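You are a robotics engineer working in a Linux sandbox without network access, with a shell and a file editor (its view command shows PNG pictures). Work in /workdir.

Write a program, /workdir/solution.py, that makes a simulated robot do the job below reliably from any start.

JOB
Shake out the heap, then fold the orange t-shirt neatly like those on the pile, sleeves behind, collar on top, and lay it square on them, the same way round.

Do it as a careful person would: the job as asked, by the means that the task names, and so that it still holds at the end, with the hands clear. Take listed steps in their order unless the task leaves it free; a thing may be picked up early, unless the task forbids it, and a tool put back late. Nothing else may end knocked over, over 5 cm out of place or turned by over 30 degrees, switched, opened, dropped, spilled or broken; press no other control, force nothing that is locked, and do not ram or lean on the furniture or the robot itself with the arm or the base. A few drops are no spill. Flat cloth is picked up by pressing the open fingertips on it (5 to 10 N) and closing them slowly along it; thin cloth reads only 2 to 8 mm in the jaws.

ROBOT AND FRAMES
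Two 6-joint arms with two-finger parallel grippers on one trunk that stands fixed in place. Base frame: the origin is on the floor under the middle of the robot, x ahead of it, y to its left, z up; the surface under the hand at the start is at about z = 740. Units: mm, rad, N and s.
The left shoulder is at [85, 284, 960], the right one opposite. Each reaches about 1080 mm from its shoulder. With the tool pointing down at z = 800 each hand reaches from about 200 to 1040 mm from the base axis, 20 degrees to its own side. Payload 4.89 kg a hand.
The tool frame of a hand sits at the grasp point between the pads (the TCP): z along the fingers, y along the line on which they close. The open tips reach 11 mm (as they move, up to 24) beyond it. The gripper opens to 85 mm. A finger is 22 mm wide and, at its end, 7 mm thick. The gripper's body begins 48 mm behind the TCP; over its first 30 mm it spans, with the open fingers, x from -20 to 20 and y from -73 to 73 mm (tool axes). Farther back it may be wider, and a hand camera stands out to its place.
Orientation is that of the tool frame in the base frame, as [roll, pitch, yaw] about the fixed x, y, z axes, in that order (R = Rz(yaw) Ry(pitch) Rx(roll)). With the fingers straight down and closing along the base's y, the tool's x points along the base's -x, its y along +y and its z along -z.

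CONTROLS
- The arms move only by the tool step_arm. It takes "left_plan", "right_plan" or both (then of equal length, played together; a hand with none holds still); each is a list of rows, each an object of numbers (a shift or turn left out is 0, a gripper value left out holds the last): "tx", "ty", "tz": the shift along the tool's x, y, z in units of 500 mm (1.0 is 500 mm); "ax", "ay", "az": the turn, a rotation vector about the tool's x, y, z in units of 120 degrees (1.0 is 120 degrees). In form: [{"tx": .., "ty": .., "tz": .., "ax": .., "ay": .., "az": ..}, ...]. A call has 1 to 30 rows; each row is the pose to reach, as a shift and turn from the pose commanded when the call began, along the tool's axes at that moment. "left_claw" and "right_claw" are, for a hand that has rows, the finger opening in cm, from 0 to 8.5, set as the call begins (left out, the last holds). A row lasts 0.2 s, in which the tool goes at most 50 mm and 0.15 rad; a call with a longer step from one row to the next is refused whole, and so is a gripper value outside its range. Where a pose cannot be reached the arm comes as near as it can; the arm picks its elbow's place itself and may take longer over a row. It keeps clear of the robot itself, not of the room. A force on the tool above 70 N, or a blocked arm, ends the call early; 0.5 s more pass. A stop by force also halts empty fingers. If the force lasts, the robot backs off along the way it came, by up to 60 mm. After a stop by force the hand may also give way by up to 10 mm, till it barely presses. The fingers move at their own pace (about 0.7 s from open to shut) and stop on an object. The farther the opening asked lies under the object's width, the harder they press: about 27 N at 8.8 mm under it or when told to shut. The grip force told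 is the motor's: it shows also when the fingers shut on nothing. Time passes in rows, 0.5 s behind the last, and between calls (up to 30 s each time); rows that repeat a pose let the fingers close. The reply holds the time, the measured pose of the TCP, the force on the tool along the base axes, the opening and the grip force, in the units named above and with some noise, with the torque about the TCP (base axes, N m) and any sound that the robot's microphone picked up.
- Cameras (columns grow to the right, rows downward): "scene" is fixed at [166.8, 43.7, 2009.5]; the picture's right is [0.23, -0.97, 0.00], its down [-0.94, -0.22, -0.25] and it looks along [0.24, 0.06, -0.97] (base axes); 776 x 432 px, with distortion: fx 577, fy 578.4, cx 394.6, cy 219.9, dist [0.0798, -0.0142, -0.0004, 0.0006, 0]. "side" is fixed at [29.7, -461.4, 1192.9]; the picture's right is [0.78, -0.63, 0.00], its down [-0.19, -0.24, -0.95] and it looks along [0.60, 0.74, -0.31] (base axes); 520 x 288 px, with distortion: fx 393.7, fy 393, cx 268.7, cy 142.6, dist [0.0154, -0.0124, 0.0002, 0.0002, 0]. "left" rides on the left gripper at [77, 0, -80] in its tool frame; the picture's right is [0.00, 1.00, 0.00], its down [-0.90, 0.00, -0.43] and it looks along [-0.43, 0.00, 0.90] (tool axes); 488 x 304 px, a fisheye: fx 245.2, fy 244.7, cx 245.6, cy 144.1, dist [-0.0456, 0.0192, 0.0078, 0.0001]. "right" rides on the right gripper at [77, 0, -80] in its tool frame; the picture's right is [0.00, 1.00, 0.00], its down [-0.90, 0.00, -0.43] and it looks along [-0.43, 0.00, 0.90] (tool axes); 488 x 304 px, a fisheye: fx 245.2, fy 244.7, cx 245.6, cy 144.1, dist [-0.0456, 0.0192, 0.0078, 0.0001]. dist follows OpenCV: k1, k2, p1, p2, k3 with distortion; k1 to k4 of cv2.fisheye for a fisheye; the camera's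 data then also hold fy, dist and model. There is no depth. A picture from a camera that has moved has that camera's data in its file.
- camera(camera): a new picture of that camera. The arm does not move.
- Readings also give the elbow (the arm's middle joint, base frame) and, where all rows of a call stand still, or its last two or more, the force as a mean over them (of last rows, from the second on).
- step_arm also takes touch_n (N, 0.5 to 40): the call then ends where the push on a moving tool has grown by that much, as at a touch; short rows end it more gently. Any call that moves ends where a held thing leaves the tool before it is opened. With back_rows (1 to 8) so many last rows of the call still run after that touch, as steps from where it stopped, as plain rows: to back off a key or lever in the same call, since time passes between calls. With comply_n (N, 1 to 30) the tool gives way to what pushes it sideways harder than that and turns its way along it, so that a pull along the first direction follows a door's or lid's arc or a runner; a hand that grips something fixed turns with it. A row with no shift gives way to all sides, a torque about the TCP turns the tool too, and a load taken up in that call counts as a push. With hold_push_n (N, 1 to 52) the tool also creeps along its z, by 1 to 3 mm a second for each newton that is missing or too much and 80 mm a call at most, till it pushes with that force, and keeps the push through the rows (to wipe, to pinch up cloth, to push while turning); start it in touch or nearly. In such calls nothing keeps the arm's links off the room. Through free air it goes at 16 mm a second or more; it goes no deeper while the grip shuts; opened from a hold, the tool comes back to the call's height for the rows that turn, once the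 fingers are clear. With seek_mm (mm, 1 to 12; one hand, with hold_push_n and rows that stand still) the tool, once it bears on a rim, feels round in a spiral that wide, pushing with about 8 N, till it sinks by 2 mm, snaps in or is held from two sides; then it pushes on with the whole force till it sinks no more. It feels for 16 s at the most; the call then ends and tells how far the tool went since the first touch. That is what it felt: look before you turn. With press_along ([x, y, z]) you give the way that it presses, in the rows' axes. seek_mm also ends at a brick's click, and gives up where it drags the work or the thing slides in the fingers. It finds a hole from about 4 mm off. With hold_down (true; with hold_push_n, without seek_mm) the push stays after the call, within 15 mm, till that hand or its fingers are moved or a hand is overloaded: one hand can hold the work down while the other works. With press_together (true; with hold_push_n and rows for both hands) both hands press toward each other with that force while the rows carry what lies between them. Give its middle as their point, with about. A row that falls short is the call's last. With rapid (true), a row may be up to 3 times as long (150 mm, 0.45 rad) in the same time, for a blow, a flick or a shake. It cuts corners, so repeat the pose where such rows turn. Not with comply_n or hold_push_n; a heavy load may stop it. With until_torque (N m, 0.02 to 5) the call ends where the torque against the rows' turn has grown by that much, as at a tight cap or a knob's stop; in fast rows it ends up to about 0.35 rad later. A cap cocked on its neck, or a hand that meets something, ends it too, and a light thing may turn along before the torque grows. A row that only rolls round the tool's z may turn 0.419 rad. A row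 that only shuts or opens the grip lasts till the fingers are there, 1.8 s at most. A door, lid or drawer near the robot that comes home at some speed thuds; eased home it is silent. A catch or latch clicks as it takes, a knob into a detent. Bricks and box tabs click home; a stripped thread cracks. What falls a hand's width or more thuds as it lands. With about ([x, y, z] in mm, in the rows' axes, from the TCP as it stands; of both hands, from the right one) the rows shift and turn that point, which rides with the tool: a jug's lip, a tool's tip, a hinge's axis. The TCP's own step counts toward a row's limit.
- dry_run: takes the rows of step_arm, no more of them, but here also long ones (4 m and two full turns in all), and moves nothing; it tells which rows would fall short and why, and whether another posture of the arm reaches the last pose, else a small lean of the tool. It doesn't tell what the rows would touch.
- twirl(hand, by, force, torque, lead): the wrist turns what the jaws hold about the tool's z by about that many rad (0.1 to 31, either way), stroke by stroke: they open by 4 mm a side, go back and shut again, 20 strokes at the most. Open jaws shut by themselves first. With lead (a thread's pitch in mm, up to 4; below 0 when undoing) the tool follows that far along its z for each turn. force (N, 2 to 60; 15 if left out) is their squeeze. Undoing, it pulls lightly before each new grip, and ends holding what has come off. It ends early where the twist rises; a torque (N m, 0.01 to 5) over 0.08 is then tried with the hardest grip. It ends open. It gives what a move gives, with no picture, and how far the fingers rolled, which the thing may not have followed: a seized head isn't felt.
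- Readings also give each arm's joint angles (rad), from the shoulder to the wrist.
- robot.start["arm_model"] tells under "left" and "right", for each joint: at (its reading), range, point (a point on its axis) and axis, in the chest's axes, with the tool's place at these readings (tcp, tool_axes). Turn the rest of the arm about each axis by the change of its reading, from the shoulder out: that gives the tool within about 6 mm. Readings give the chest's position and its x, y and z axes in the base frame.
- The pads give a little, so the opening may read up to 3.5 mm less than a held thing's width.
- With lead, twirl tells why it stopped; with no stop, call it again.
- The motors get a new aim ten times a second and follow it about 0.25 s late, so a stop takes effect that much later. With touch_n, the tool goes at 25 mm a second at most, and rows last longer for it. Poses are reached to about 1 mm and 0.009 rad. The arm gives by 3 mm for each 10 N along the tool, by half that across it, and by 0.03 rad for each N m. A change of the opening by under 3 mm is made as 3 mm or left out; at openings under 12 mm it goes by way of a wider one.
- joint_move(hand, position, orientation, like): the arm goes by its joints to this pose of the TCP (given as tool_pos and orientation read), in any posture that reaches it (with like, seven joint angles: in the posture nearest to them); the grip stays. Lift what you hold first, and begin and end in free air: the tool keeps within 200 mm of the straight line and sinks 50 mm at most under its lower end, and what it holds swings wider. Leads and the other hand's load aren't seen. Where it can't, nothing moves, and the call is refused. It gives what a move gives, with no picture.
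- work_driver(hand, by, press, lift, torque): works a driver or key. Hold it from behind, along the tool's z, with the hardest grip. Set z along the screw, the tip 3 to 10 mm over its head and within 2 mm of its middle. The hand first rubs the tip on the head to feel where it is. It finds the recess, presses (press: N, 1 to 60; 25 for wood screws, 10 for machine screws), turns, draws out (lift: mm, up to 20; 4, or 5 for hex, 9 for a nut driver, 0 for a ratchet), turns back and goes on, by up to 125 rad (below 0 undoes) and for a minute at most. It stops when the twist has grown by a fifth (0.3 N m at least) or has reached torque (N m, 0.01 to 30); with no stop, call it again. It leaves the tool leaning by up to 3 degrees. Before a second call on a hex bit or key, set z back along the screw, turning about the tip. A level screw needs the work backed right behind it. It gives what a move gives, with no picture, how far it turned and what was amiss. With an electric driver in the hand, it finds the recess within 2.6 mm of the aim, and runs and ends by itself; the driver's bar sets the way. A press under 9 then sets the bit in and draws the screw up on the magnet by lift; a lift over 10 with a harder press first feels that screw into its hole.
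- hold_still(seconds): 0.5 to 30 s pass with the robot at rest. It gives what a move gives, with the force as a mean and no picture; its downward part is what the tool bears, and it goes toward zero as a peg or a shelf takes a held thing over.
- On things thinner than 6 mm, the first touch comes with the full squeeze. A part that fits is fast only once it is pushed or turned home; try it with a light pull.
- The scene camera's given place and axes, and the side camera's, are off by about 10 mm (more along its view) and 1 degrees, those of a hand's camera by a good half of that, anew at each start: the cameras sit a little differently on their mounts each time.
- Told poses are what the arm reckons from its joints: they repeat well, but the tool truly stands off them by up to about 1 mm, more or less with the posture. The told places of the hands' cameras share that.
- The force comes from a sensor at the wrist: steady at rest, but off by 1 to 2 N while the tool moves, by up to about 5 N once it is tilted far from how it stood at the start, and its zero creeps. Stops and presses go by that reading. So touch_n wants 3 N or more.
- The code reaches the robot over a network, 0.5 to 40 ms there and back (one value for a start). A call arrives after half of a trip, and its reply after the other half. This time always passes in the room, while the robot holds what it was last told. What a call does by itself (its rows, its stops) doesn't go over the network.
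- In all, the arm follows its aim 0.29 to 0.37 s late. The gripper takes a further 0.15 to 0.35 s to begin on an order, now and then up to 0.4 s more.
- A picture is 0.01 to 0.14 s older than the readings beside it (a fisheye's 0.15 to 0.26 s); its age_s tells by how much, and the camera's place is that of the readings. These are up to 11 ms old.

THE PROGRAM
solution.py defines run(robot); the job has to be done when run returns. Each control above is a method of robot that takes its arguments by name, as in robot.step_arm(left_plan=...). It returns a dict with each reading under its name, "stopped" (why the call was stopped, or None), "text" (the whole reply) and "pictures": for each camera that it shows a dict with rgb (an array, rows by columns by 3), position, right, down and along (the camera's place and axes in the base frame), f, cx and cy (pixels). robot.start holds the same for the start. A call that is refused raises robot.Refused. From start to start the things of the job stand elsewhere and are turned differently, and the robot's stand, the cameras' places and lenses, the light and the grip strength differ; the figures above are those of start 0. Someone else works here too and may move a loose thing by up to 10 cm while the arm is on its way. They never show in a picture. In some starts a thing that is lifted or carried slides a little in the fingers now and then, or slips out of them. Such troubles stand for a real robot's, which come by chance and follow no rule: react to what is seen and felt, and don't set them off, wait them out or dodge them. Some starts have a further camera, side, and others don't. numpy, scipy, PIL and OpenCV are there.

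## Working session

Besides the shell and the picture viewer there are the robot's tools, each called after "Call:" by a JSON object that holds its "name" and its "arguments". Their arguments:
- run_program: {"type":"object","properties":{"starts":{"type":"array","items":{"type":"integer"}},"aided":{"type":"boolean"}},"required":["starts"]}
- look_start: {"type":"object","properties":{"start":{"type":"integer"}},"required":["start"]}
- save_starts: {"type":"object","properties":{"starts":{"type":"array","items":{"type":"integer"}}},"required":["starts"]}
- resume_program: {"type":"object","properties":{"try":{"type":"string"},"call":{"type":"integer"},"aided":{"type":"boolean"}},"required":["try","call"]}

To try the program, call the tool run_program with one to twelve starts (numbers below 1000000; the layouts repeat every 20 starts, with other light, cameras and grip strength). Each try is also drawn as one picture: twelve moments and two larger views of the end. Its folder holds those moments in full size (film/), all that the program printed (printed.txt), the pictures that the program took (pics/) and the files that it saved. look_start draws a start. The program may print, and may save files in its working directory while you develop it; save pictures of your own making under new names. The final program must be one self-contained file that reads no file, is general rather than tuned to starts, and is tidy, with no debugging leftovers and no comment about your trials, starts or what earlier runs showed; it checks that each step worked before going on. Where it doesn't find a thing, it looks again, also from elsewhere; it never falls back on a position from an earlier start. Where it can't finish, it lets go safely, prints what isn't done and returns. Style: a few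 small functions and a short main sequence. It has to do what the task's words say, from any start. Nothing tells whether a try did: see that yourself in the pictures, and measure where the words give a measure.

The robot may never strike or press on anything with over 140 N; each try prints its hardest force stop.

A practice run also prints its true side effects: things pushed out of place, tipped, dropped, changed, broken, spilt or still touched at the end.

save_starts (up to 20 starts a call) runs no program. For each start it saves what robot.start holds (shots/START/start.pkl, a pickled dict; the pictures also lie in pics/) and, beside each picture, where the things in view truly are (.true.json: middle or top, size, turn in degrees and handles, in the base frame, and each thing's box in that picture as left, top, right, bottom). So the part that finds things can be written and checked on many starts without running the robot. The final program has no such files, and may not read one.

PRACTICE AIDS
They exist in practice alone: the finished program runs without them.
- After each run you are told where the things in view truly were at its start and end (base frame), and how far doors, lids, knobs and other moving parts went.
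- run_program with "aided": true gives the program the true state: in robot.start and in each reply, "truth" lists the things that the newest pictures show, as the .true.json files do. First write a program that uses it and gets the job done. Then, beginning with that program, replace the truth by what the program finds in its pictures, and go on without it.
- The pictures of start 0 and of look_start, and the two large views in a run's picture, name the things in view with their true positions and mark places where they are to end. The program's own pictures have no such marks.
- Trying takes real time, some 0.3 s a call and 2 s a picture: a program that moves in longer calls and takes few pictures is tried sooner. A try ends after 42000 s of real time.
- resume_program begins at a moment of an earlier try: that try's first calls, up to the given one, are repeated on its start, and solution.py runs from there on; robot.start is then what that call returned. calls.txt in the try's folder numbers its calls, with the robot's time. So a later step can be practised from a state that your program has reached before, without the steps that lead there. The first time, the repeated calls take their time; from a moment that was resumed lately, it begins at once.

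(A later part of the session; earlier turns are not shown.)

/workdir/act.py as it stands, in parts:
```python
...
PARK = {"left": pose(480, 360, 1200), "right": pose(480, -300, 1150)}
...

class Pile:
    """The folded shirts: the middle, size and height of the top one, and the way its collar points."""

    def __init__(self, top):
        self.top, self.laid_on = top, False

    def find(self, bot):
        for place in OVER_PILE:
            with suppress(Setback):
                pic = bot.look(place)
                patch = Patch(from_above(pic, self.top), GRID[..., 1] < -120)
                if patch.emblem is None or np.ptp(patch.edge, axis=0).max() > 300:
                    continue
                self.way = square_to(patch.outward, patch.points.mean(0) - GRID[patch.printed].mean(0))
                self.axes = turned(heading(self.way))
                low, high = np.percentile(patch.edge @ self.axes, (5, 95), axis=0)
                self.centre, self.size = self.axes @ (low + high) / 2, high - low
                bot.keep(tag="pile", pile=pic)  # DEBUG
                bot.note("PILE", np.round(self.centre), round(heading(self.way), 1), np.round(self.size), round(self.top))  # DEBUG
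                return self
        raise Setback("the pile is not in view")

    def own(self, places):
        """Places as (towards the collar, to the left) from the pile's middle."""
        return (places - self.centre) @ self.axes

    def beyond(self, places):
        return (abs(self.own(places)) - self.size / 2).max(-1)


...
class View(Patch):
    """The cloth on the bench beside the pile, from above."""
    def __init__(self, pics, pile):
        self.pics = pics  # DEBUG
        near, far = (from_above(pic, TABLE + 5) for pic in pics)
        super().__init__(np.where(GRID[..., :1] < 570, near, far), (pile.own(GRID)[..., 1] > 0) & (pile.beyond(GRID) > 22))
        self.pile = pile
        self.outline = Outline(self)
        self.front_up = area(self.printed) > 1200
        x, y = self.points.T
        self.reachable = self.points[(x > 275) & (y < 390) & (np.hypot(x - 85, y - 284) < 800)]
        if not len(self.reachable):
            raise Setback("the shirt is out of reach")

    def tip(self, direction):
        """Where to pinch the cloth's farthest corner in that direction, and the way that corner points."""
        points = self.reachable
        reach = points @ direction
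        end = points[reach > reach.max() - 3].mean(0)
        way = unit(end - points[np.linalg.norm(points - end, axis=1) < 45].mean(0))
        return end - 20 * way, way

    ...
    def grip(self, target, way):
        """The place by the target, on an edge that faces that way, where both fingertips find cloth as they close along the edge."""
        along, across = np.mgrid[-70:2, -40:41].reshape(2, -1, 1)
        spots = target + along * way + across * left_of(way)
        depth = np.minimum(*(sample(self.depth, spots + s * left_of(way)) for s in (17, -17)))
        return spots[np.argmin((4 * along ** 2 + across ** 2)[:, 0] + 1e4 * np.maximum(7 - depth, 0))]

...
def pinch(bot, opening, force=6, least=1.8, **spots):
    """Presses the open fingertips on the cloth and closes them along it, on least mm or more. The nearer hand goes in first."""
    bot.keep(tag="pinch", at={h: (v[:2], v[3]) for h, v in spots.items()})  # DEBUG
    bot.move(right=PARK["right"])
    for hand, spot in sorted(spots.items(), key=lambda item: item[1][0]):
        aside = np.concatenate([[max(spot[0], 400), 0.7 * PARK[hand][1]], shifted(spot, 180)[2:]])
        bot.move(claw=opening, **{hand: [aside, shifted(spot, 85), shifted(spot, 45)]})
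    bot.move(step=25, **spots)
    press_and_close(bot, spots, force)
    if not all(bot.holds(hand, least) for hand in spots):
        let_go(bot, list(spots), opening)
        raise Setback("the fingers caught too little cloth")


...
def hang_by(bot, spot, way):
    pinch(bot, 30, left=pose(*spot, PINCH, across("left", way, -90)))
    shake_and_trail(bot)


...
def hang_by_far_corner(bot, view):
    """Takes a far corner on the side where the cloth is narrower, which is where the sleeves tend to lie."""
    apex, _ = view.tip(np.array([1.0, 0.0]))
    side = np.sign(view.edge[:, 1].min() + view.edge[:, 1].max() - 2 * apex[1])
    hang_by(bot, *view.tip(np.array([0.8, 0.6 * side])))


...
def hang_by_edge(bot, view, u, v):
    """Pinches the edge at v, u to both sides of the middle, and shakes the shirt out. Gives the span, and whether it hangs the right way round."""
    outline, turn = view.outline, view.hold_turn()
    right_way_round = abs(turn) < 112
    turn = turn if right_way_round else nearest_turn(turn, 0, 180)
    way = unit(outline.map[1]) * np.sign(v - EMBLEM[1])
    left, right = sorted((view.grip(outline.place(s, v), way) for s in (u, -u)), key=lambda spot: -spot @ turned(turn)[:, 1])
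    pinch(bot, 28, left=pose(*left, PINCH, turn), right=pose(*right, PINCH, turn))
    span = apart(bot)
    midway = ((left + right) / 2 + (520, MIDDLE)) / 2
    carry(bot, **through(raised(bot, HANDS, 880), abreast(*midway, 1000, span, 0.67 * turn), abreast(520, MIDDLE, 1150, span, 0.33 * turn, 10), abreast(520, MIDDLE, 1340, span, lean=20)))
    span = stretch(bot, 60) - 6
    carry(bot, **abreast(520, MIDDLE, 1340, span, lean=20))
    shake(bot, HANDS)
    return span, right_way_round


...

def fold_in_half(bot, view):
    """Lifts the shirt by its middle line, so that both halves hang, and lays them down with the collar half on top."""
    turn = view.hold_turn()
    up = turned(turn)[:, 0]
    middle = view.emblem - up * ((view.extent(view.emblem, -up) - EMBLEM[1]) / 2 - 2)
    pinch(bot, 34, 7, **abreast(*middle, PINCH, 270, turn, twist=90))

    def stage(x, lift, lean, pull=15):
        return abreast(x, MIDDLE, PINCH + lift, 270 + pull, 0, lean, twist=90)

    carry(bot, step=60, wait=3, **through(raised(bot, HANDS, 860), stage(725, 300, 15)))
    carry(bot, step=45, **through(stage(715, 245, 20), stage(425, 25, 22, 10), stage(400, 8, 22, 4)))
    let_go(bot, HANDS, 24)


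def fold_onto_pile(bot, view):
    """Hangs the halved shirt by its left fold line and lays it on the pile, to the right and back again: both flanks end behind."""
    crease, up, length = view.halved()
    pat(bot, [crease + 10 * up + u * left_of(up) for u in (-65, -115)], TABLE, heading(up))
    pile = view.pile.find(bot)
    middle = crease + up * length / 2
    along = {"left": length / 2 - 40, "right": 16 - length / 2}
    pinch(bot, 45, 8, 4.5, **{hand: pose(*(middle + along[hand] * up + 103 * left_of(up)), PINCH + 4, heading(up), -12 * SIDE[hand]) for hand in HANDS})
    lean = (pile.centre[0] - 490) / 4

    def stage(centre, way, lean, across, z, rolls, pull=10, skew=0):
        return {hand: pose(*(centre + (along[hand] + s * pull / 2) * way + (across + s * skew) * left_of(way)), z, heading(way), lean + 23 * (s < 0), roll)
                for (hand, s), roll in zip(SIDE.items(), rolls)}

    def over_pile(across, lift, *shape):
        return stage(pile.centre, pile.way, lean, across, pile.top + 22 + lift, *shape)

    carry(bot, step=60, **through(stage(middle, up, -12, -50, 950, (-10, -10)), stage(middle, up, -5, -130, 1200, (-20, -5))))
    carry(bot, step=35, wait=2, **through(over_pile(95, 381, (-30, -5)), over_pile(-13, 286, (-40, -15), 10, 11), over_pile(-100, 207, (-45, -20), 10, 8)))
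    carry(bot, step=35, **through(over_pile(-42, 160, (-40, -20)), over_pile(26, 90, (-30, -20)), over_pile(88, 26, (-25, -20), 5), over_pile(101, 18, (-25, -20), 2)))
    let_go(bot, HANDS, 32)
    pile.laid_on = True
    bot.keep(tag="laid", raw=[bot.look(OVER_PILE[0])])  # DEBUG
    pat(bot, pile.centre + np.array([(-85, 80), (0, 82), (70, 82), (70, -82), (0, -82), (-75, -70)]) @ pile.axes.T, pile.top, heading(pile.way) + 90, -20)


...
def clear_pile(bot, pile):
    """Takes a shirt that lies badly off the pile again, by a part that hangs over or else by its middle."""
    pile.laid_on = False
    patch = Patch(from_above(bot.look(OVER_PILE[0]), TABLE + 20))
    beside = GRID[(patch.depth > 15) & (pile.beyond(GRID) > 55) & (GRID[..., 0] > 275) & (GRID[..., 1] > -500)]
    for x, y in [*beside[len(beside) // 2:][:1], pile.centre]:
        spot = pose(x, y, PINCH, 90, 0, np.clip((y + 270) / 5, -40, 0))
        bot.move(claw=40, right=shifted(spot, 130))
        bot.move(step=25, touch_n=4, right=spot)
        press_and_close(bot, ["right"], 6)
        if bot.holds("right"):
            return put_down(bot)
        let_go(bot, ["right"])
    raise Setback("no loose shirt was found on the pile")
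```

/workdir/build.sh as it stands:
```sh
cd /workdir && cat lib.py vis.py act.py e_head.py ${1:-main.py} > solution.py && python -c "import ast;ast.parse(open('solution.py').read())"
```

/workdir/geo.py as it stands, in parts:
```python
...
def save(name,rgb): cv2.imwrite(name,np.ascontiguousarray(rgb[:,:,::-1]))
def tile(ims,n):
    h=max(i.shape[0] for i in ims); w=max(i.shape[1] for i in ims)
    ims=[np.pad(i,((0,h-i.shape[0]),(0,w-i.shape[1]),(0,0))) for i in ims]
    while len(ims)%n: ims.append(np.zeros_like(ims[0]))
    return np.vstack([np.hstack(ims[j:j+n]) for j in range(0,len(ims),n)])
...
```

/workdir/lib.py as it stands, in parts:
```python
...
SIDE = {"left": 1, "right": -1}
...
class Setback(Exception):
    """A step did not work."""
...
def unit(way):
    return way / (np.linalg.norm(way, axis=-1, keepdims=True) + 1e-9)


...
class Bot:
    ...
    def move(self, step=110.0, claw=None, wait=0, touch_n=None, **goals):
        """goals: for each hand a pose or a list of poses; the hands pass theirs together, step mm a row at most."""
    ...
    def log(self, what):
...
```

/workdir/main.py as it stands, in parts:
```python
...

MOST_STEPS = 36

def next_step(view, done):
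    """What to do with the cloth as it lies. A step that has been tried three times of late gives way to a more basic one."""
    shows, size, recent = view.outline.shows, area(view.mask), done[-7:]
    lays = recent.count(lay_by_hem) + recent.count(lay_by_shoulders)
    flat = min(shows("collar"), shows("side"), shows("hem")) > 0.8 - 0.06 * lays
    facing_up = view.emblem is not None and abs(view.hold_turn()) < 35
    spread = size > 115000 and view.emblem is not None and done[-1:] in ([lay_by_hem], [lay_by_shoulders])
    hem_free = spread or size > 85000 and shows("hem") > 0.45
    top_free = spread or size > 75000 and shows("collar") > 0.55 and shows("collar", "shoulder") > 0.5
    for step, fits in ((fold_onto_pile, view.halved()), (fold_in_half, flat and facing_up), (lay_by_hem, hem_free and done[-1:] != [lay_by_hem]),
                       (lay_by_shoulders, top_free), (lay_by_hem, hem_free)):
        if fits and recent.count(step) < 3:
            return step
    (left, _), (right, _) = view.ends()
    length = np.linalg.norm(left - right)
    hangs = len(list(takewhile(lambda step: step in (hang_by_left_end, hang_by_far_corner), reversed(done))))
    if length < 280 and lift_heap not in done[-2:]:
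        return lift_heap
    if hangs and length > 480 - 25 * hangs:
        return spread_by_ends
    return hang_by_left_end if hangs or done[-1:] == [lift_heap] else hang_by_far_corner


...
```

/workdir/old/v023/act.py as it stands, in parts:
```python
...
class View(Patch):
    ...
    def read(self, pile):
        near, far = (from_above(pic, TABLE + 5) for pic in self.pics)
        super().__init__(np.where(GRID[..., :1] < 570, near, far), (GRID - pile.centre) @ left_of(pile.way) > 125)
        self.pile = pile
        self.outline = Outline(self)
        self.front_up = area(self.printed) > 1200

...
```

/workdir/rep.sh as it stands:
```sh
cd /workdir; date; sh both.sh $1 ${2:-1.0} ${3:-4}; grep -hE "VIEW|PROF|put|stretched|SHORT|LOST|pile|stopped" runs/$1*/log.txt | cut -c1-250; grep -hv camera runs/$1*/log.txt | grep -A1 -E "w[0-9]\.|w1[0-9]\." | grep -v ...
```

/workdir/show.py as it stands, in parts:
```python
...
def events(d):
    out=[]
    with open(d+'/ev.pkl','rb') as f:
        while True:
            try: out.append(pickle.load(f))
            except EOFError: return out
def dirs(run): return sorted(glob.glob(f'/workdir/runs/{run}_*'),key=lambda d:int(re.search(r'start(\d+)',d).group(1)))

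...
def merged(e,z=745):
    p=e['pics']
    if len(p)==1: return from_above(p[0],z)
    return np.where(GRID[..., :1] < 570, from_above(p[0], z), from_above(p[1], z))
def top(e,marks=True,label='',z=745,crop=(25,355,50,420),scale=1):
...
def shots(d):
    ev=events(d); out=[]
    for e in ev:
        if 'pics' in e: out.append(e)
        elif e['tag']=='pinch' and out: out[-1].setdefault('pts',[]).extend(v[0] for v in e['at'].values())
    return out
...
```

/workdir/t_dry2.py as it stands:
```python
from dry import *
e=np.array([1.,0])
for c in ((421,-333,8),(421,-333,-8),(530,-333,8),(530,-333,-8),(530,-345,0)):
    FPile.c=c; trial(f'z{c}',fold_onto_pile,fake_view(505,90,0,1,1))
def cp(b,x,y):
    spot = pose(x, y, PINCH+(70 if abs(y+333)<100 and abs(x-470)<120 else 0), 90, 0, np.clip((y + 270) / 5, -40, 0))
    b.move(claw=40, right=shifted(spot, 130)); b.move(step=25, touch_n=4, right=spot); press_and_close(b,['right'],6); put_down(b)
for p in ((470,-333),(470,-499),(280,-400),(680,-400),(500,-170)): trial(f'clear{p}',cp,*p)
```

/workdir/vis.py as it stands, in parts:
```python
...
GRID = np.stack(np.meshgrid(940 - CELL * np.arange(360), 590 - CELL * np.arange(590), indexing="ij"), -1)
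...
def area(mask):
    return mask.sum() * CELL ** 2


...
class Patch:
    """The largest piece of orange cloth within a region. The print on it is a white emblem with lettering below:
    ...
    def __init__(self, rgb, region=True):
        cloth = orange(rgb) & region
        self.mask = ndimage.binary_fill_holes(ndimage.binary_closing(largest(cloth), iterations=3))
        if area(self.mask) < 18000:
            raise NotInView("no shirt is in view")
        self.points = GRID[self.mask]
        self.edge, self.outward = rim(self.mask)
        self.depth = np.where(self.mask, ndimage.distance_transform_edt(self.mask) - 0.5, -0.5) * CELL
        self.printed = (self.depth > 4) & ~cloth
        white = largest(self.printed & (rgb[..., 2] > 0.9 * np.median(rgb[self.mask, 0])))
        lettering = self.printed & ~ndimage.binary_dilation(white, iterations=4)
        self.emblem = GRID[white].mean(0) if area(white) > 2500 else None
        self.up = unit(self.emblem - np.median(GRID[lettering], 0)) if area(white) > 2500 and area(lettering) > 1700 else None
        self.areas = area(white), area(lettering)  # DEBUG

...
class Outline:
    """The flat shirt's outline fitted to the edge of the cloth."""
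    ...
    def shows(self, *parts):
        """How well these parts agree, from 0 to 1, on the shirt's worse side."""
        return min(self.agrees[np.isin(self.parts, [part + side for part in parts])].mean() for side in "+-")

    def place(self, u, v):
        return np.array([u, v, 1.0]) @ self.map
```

View /workdir/view/a.png

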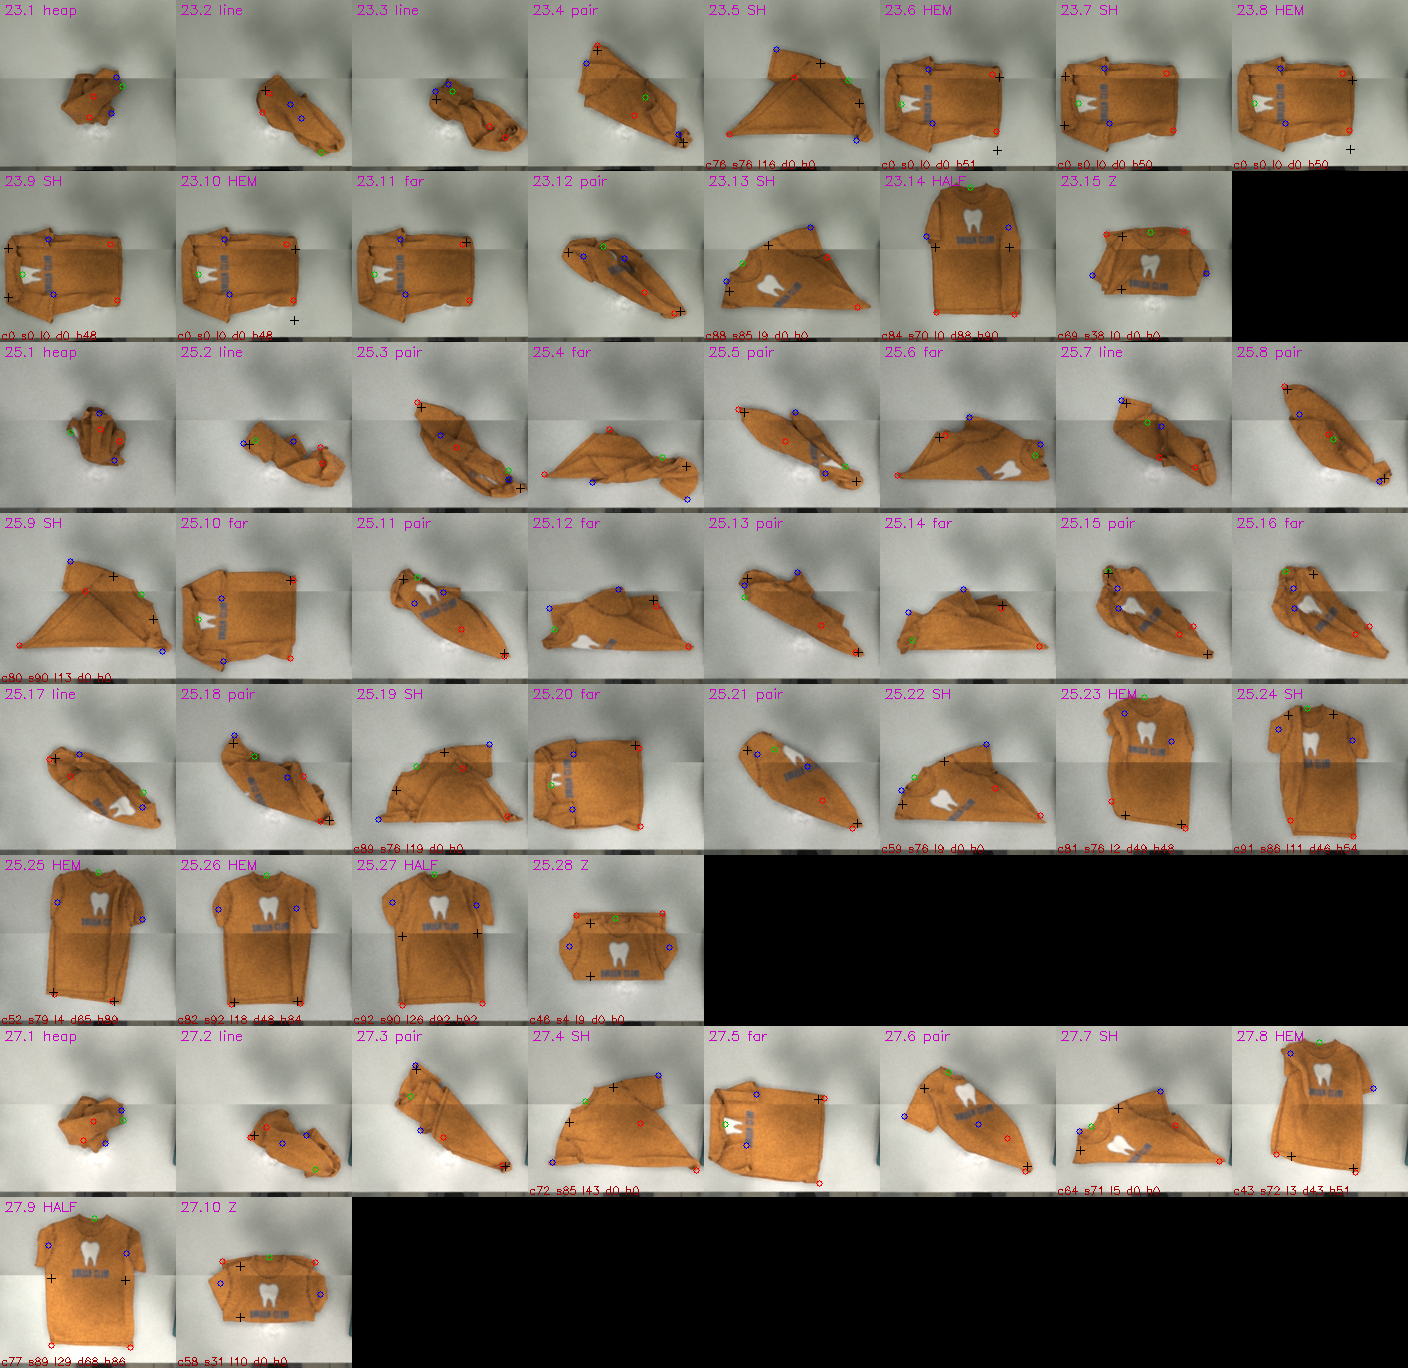

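```bash
cd /workdir && cat > t_diag.py <<'EOF'
from show import *
exec(open('/workdir/act.py').read())
R=[]
for run in sys.argv[1:]:
    for d in dirs(run):
        S=shots(d); s=d.split('start')[1]
        for k,e in enumerate(S):
            if k and S[k-1]['tag']=='spread_by_ends' and e['tag']=='hang_by_far_corner':
                v=View.__new__(View); Patch.__init__(v,merged(e),GRID[...,1]>-215); v.reachable=v.points
                apex,_=v.tip(np.array([1.,0])); side=np.sign(v.edge[:,1].min()+v.edge[:,1].max()-2*apex[1])
                y=v.points[:,1]; sides=[side]+[np.sign((y>y.max()-m).sum()-(y<y.min()+m).sum()) for m in (30,50,80)]
                C=np.array(e['truth']['own_corners'])[:,:2]
                out=[np.linalg.norm(C[2:]-v.tip(np.array([a,b*sd]))[0],axis=1).min() for sd in sides for a,b in ((.8,.6),(.6,.8))]
                R.append(out); print(run,s,k+1,np.round(out).astype(int), S[k+1]['tag'] if k+1<len(S) else '',S[k+2]['tag'] if k+2<len(S) else '')
print(len(R),(np.array(R)<45).sum(0))
EOF
python t_diag.py 023 026 027 | tail -19
cat > t_side.py <<'EOF'
from show import *
for run in sys.argv[1:]:
    for d in dirs(run):
        S=shots(d); s=d.split('start')[1]
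        for k,e in enumerate(S):
            p=Patch(merged(e),GRID[...,1]>-215)
            if p.emblem is None and p.areas[0]>300 and p.areas[1]>1000: print(run,s,k+1,S[k-1]['tag'],e['tag'],p.areas,area(p.mask),e['score'])
EOF
python t_side.py 023 026 027
```

```text
026 14 22 [29 29 29 29 29 29 29 29]  
026 16 4 [  4   7 160  48 160  48 160  48] hang_by_left_end spread_by_ends
026 16 14 [19 53 19 53 19 53 19 53] spread_by_ends hang_by_far_corner
026 16 16 [85 86 85 86 85 86 85 86] hang_by_left_end spread_by_ends
026 16 19 [ 69  71  69  71 213 216 213 216] spread_by_ends lay_by_shoulders
026 19 5 [25 23 25 23 85 19 85 19] hang_by_left_end spread_by_ends
027 25 4 [117 105 117 105 117 105 117 105] spread_by_ends hang_by_far_corner
027 25 6 [131 318  15  14  15  14  15  14] hang_by_left_end spread_by_ends
027 25 12 [133 134  27  26  27  26  27  26] spread_by_ends hang_by_far_corner
027 25 14 [153 350  22  24  22  24  22  24] spread_by_ends hang_by_far_corner
027 25 16 [ 87 356  57  56  57  56  57  56] hang_by_left_end spread_by_ends
027 26 5 [122 330  54  40  54  40  54  40] hang_by_left_end hang_by_left_end
027 26 9 [42 26 42 26 42 26 42 26] hang_by_left_end spread_by_ends
027 26 16 [18 17 18 17 18 17 18 17] spread_by_ends lay_by_shoulders
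027 29 7 [14 14 14 14 14 14 14 14] spread_by_ends lay_by_shoulders
027 31 4 [153   6 153   6 153   6 153   6] spread_by_ends hang_by_far_corner
027 31 6 [97 87 97 87 97 87 97 87] hang_by_left_end hang_by_left_end
027 31 10 [294 296  19  27  19  27  19  27] spread_by_ends lay_by_shoulders
38 [19 18 19 19 21 21 20 20]
023 7 6 spread_by_ends lay_by_shoulders (np.float64(2068.0), np.float64(3512.0)) 119312.0 c9/9 s9/9 l2/8 d0/9 h0/2
026 1 20 lay_by_hem lay_by_shoulders (np.float64(1900.0), np.float64(2420.0)) 130012.0 c50 s61 l0 d0 h36
026 1 21 lay_by_shoulders lay_by_shoulders (np.float64(1852.0), np.float64(2384.0)) 129300.0 c61 s44 l0 d0 h37
026 6 6 lay_by_shoulders lay_by_hem (np.float64(2164.0), np.float64(2912.0)) 133148.0 c38 s36 l0 d74 h75
026 6 9 lay_by_shoulders lay_by_hem (np.float64(2216.0), np.float64(3436.0)) 147184.0 c45 s36 l0 d96 h94
026 13 21 hang_by_left_end hang_by_left_end (np.float64(796.0), np.float64(1248.0)) 60896.0 c55 s72 l18 d0 h0
026 14 5 lay_by_shoulders lay_by_shoulders (np.float64(1176.0), np.float64(2656.0)) 127980.0 c50 s30 l0 d11 h0
026 14 6 lay_by_shoulders hang_by_far_corner (np.float64(536.0), np.float64(2260.0)) 108192.0 c49 s12 l0 d0 h0
026 14 14 spread_by_ends lay_by_shoulders (np.float64(2292.0), np.float64(2352.0)) 99316.0 c87 s83 l9 d0 h0
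026 16 4 spread_by_ends hang_by_far_corner (np.float64(824.0), np.float64(2572.0)) 76516.0 c45 s1 l0 d0 h0
026 16 18 hang_by_left_end spread_by_ends (np.float64(724.0), np.float64(1020.0)) 73200.0 c73 s0 l0 d0 h0
026 17 6 lay_by_shoulders lay_by_hem (np.float64(2324.0), np.float64(3256.0)) 136548.0 c21 s43 l1 d70 h79
027 25 5 hang_by_far_corner spread_by_ends (np.float64(1020.0), np.float64(1432.0)) 53896.0 c42 s0 l0 d0 h0
027 25 10 lay_by_shoulders hang_by_far_corner (np.float64(2312.0), np.float64(2756.0)) 127344.0 c1 s0 l0 d17 h0
027 25 20 lay_by_shoulders hang_by_far_corner (np.float64(980.0), np.float64(2928.0)) 121216.0 c1 s2 l0 d19 h0
027 26 13 lay_by_shoulders hang_by_far_corner (np.float64(2200.0), np.float64(3096.0)) 129344.0 c1 s2 l0 d26 h1
027 26 14 hang_by_far_corner hang_by_left_end (np.float64(2324.0), np.float64(3144.0)) 128560.0 c39 s52 l1 d34 h40
027 26 19 lay_by_shoulders lay_by_hem (np.float64(1656.0), np.float64(3040.0)) 127532.0 c46 s39 l0 d82 h90
027 27 5 lay_by_shoulders hang_by_far_corner (np.float64(2408.0), np.float64(2436.0)) 131004.0 c0 s8 l0 d26 h0
027 28 2 lift_heap hang_by_left_end (np.float64(664.0), np.float64(1516.0)) 50416.0 c69 s13 l0 d0 h0
027 29 5 lay_by_shoulders hang_by_far_corner (np.float64(872.0), np.float64(3060.0)) 128012.0 c3 s4 l0 d25 h0
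027 29 17 lay_by_shoulders lay_by_hem (np.float64(2408.0), np.float64(3340.0)) 133272.0 c34 s55 l2 d89 h85
027 31 13 lay_by_shoulders lay_by_hem (np.float64(1996.0), np.float64(2760.0)) 131652.0 c18 s30 l0 d86 h73
```

```bash
cd /workdir && python - <<'EOF'
def sub(s,old,new):
    assert s.count(old)==1,old
    return s.replace(old,new)
v=open('vis.py').read()
v=sub(v,'''        self.emblem = GRID[white].mean(0) if area(white) > 2500 else None
        self.up = unit(self.emblem - np.median(GRID[lettering], 0)) if area(white) > 2500 and area(lettering) > 1700 else None
''','''        self.emblem = GRID[white].mean(0) if area(white) > (700 if area(lettering) > 2200 else 2500) else None
        self.up = unit(self.emblem - np.median(GRID[lettering], 0)) if self.emblem is not None and area(lettering) > 1700 else None
''')
open('vis.py','w').write(v)
EOF
cat > t_side.py <<'EOF'
from show import *
for run in sys.argv[1:]:
    for d in dirs(run):
        S=shots(d); s=d.split('start')[1]
        for k,e in enumerate(S):
            p=Patch(merged(e),GRID[...,1]>-215)
            if p.emblem is not None and p.areas[0]<2500:
                o=Outline(p); t=e['truth']; f=lambda *k:'%2d'%(o.shows(*k)*100)
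                H=np.array(t['own_corners'])[:2,:2]; P=np.array([o.place(172,481),o.place(-172,481)])
                eh=min(np.linalg.norm(H-P,axis=1).max(),np.linalg.norm(H-P[::-1],axis=1).max()); en=np.linalg.norm(o.place(0,13)-t['neck'][:2])
                print(run,s,k+1,S[k-1]['tag'],e['tag'],int(p.areas[0]),int(area(p.mask)/1000),e['score'],f"-> c{f('collar')} s{f('shoulder')} d{f('side')} h{f('hem')} neck {en:.0f} hem {eh:.0f}")
EOF
python t_side.py 023 026 027
```

```text
023 7 6 spread_by_ends lay_by_shoulders 2068 119 c9/9 s9/9 l2/8 d0/9 h0/2 -> c94 s94 d 0 h 0 neck 6 hem 352
026 1 20 lay_by_hem lay_by_shoulders 1900 130 c50 s61 l0 d0 h36 -> c55 s44 d 0 h30 neck 88 hem 127
026 1 21 lay_by_shoulders lay_by_shoulders 1852 129 c61 s44 l0 d0 h37 -> c51 s32 d 0 h30 neck 86 hem 128
026 6 6 lay_by_shoulders lay_by_hem 2164 133 c38 s36 l0 d74 h75 -> c 0 s 5 d77 h79 neck 82 hem 41
026 6 9 lay_by_shoulders lay_by_hem 2216 147 c45 s36 l0 d96 h94 -> c43 s30 d95 h94 neck 12 hem 9
026 14 5 lay_by_shoulders lay_by_shoulders 1176 127 c50 s30 l0 d11 h0 -> c 0 s11 d75 h84 neck 95 hem 17
026 14 14 spread_by_ends lay_by_shoulders 2292 99 c87 s83 l9 d0 h0 -> c68 s67 d 0 h 0 neck 11 hem 362
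026 16 4 spread_by_ends hang_by_far_corner 824 76 c45 s1 l0 d0 h0 -> c 0 s 0 d 0 h 0 neck 103 hem 347
026 17 6 lay_by_shoulders lay_by_hem 2324 136 c21 s43 l1 d70 h79 -> c 1 s24 d71 h79 neck 91 hem 55
027 25 10 lay_by_shoulders hang_by_far_corner 2312 127 c1 s0 l0 d17 h0 -> c 0 s 0 d52 h71 neck 95 hem 39
027 25 20 lay_by_shoulders hang_by_far_corner 980 121 c1 s2 l0 d19 h0 -> c 0 s 0 d62 h81 neck 104 hem 29
027 26 13 lay_by_shoulders hang_by_far_corner 2200 129 c1 s2 l0 d26 h1 -> c 0 s 1 d43 h79 neck 97 hem 32
027 26 14 hang_by_far_corner hang_by_left_end 2324 128 c39 s52 l1 d34 h40 -> c 0 s 4 d40 h65 neck 95 hem 35
027 26 19 lay_by_shoulders lay_by_hem 1656 127 c46 s39 l0 d82 h90 -> c 2 s28 d76 h91 neck 91 hem 19
027 27 5 lay_by_shoulders hang_by_far_corner 2408 131 c0 s8 l0 d26 h0 -> c 0 s 0 d90 h84 neck 100 hem 14
027 29 5 lay_by_shoulders hang_by_far_corner 872 128 c3 s4 l0 d25 h0 -> c 0 s 0 d53 h39 neck 116 hem 40
027 29 17 lay_by_shoulders lay_by_hem 2408 133 c34 s55 l2 d89 h85 -> c 5 s33 d88 h87 neck 82 hem 11
027 31 13 lay_by_shoulders lay_by_hem 1996 131 c18 s30 l0 d86 h73 -> c 2 s 9 d87 h83 neck 90 hem 25
```

```bash
cd /workdir && cat > flats.py <<'EOF'
"""flat states that went into the half fold"""
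from show import *
ims=[]
for run in sys.argv[1:]:
    for d in dirs(run):
        S=shots(d); s=d.split('start')[1]
        for k,e in enumerate(S):
            if e['tag']=='fold_in_half':
                im=top(e,label=f"{run[1:]}.{s}.{k+1} {S[k-1]['tag'][7:10]}",scale=.95,crop=(45,355,115,385))
                cv2.putText(im,e['score'],(1,im.shape[0]-3),0,.45,(160,0,0),1); ims.append(im)
ims+=[np.zeros_like(ims[0])]*(-len(ims)%7)
save('view/a.png',tile(ims,7))
EOF
python flats.py 027 026
```

```text
(no output)
```

View /workdir/view/a.png

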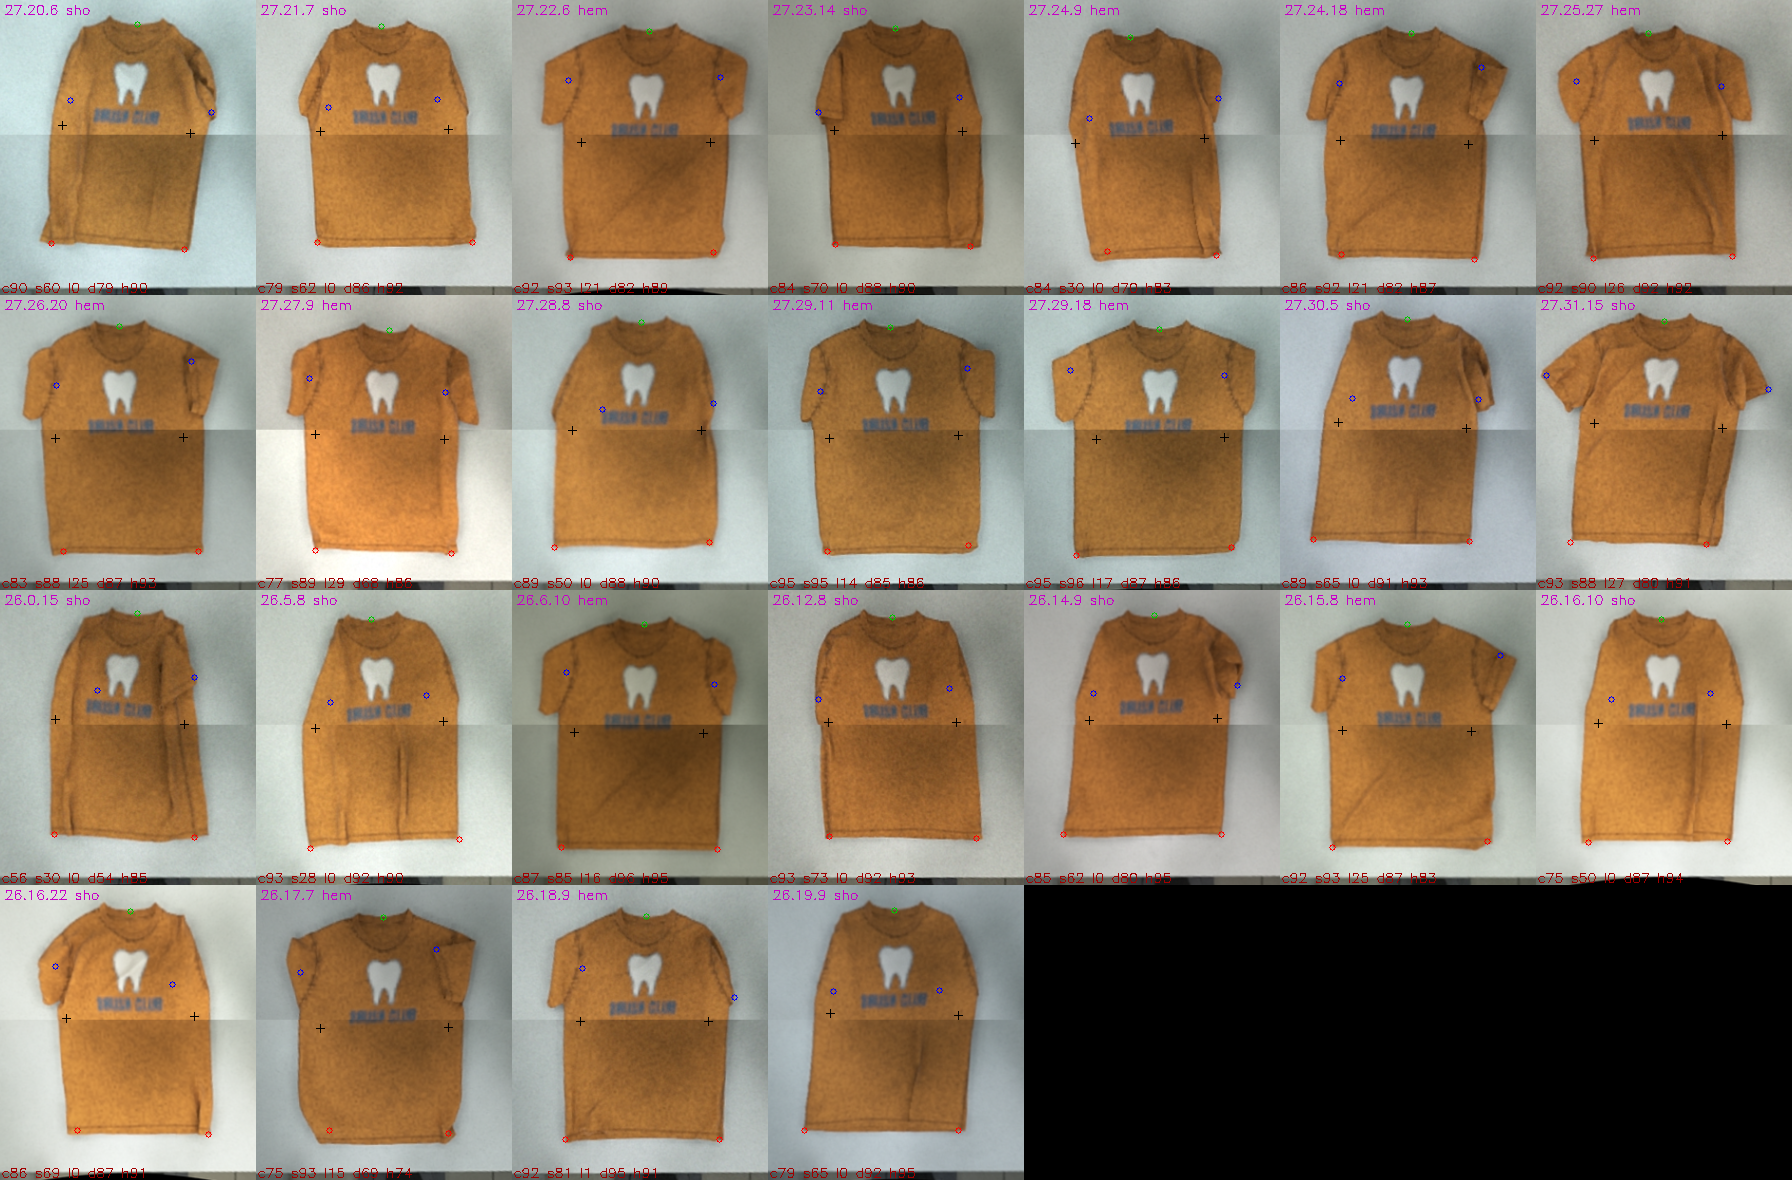

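```bash
cd /workdir && python - <<'EOF'
def sub(s,old,new):
    assert s.count(old)==1,old
    return s.replace(old,new)
a=open('act.py').read()
a=sub(a,'''    """Takes a far corner on the side where the cloth is narrower, which is where the sleeves tend to lie."""
    apex, _ = view.tip(np.array([1.0, 0.0]))
    side = np.sign(view.edge[:, 1].min() + view.edge[:, 1].max() - 2 * apex[1])
    hang_by(bot, *view.tip(np.array([0.8, 0.6 * side])))
''','''    """Takes the far corner of the cloth's blunter end, where the sleeves are likely to be."""
    y = view.points[:, 1]
    side = 1 if np.sum(y > y.max() - 50) > np.sum(y < y.min() + 50) else -1
    hang_by(bot, *view.tip(unit(np.array([1, side]))))
''')
a=sub(a,'''over_pile(95, 381, (-30, -5)), over_pile(-13, 286, (-40, -15), 10, 11), over_pile(-100, 207, (-45, -20), 10, 8)''','''over_pile(87, 381, (-30, -5)), over_pile(-21, 286, (-40, -15), 10, 13), over_pile(-107, 209, (-45, -20), 10, 9)''')
a=sub(a,"np.mgrid[-70:2, -40:41]","np.mgrid[-70:2, -100:101]")
a=sub(a,'''    pinch(bot, 28, left=''','''    if np.linalg.norm(left - right) < 180:
        raise Setback("too little of the edge shows")
    pinch(bot, 28, left=''')
a=sub(a,'''    bot.move(right=PARK["right"])
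    for hand, spot in sorted(''','''    if not all(in_reach(hand, *spot[:2]) for hand, spot in spots.items()):
        raise Setback("the cloth is out of reach there")
    bot.move(right=PARK["right"])
    for hand, spot in sorted(''')
a=sub(a,'''        x, y = self.points.T
        self.reachable = self.points[(x > 275) & (y < 390) & (np.hypot(x - 85, y - 284) < 800)]
''','''        self.reachable = self.points[in_reach("left", *self.points.T, margin=15)]
''')
a=sub(a,'''class Pile:''','''def in_reach(hand, x, y, margin=0):
    """Whether the hand gets down to the bench there, clear of its front edge and the side walls."""
    return (x > 258 + margin) & (abs(y) < 405 - margin) & (np.hypot(x - 85, y - 284 * SIDE[hand]) < 805 - margin)


class Pile:''')
a=sub(a,'''beside = GRID[(patch.depth > 15) & (pile.beyond(GRID) > 55) & (GRID[..., 0] > 275) & (GRID[..., 1] > -500)]''','''beside = GRID[(patch.depth > 15) & (pile.beyond(GRID) > 55) & (GRID[..., 0] > 275) & (GRID[..., 1] > -500)]''')
open('act.py','w').write(a)
m=open('main.py').read()
m=sub(m,'''    flat = min(shows("collar"), shows("side"), shows("hem")) > 0.8 - 0.06 * lays''','''    flat = min(map(shows, ("collar", "shoulder", "side", "hem"))) > 0.8 - 0.05 * lays''')
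m=sub(m,"MOST_STEPS = 36","MOST_STEPS = 45")
open('main.py','w').write(m)
EOF
sh build.sh; python t_dry2.py 2>&1 | head -5 | cut -c1-250
cat > t_reach.py <<'EOF'
from show import *
exec(open('/workdir/act.py').read())
for run in ('023','026','027'):
    for d in dirs(run):
        ev=events(d); last=None
        for e in ev:
            if 'pics' in e: last=e
            if e['tag']=='pinch':
                for h,(p,yaw) in e['at'].items():
                    if not in_reach(h,*p,margin=12): print(run,d.split('start')[1],last['tag'],h,p.round(),in_reach(h,*p))
        S=shots(d); a=S[0]['truth']['centre']; 
        import re
        L=open(d+'/log.txt').read(); i=L.index('VIEW 1 '); C=re.findall(r'C(\[\[.*?\]\])',L[:i])[0],re.findall(r'C(\[\[.*?\]\])',L[i:])[1]
        dd=np.abs(np.array(eval(C[0]))-eval(C[1])).max()
        if dd>5: print('heap moved',run,d,dd)
EOF
python t_reach.py
```

```text
z(421, -333, 8) 54s min mutual 87
z(421, -333, -8) 53s min mutual 87
z(530, -333, 8) 54s min mutual 86
z(530, -333, -8) 53s min mutual 85
z(530, -345, 0) 53s min mutual 86
027 22 lay_by_hem left [265.  13.] True
027 23 lay_by_shoulders left [396. 393.] True
027 23 lay_by_shoulders right [576. 389.] False
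027 23 lay_by_shoulders right [571. 391.] False
```

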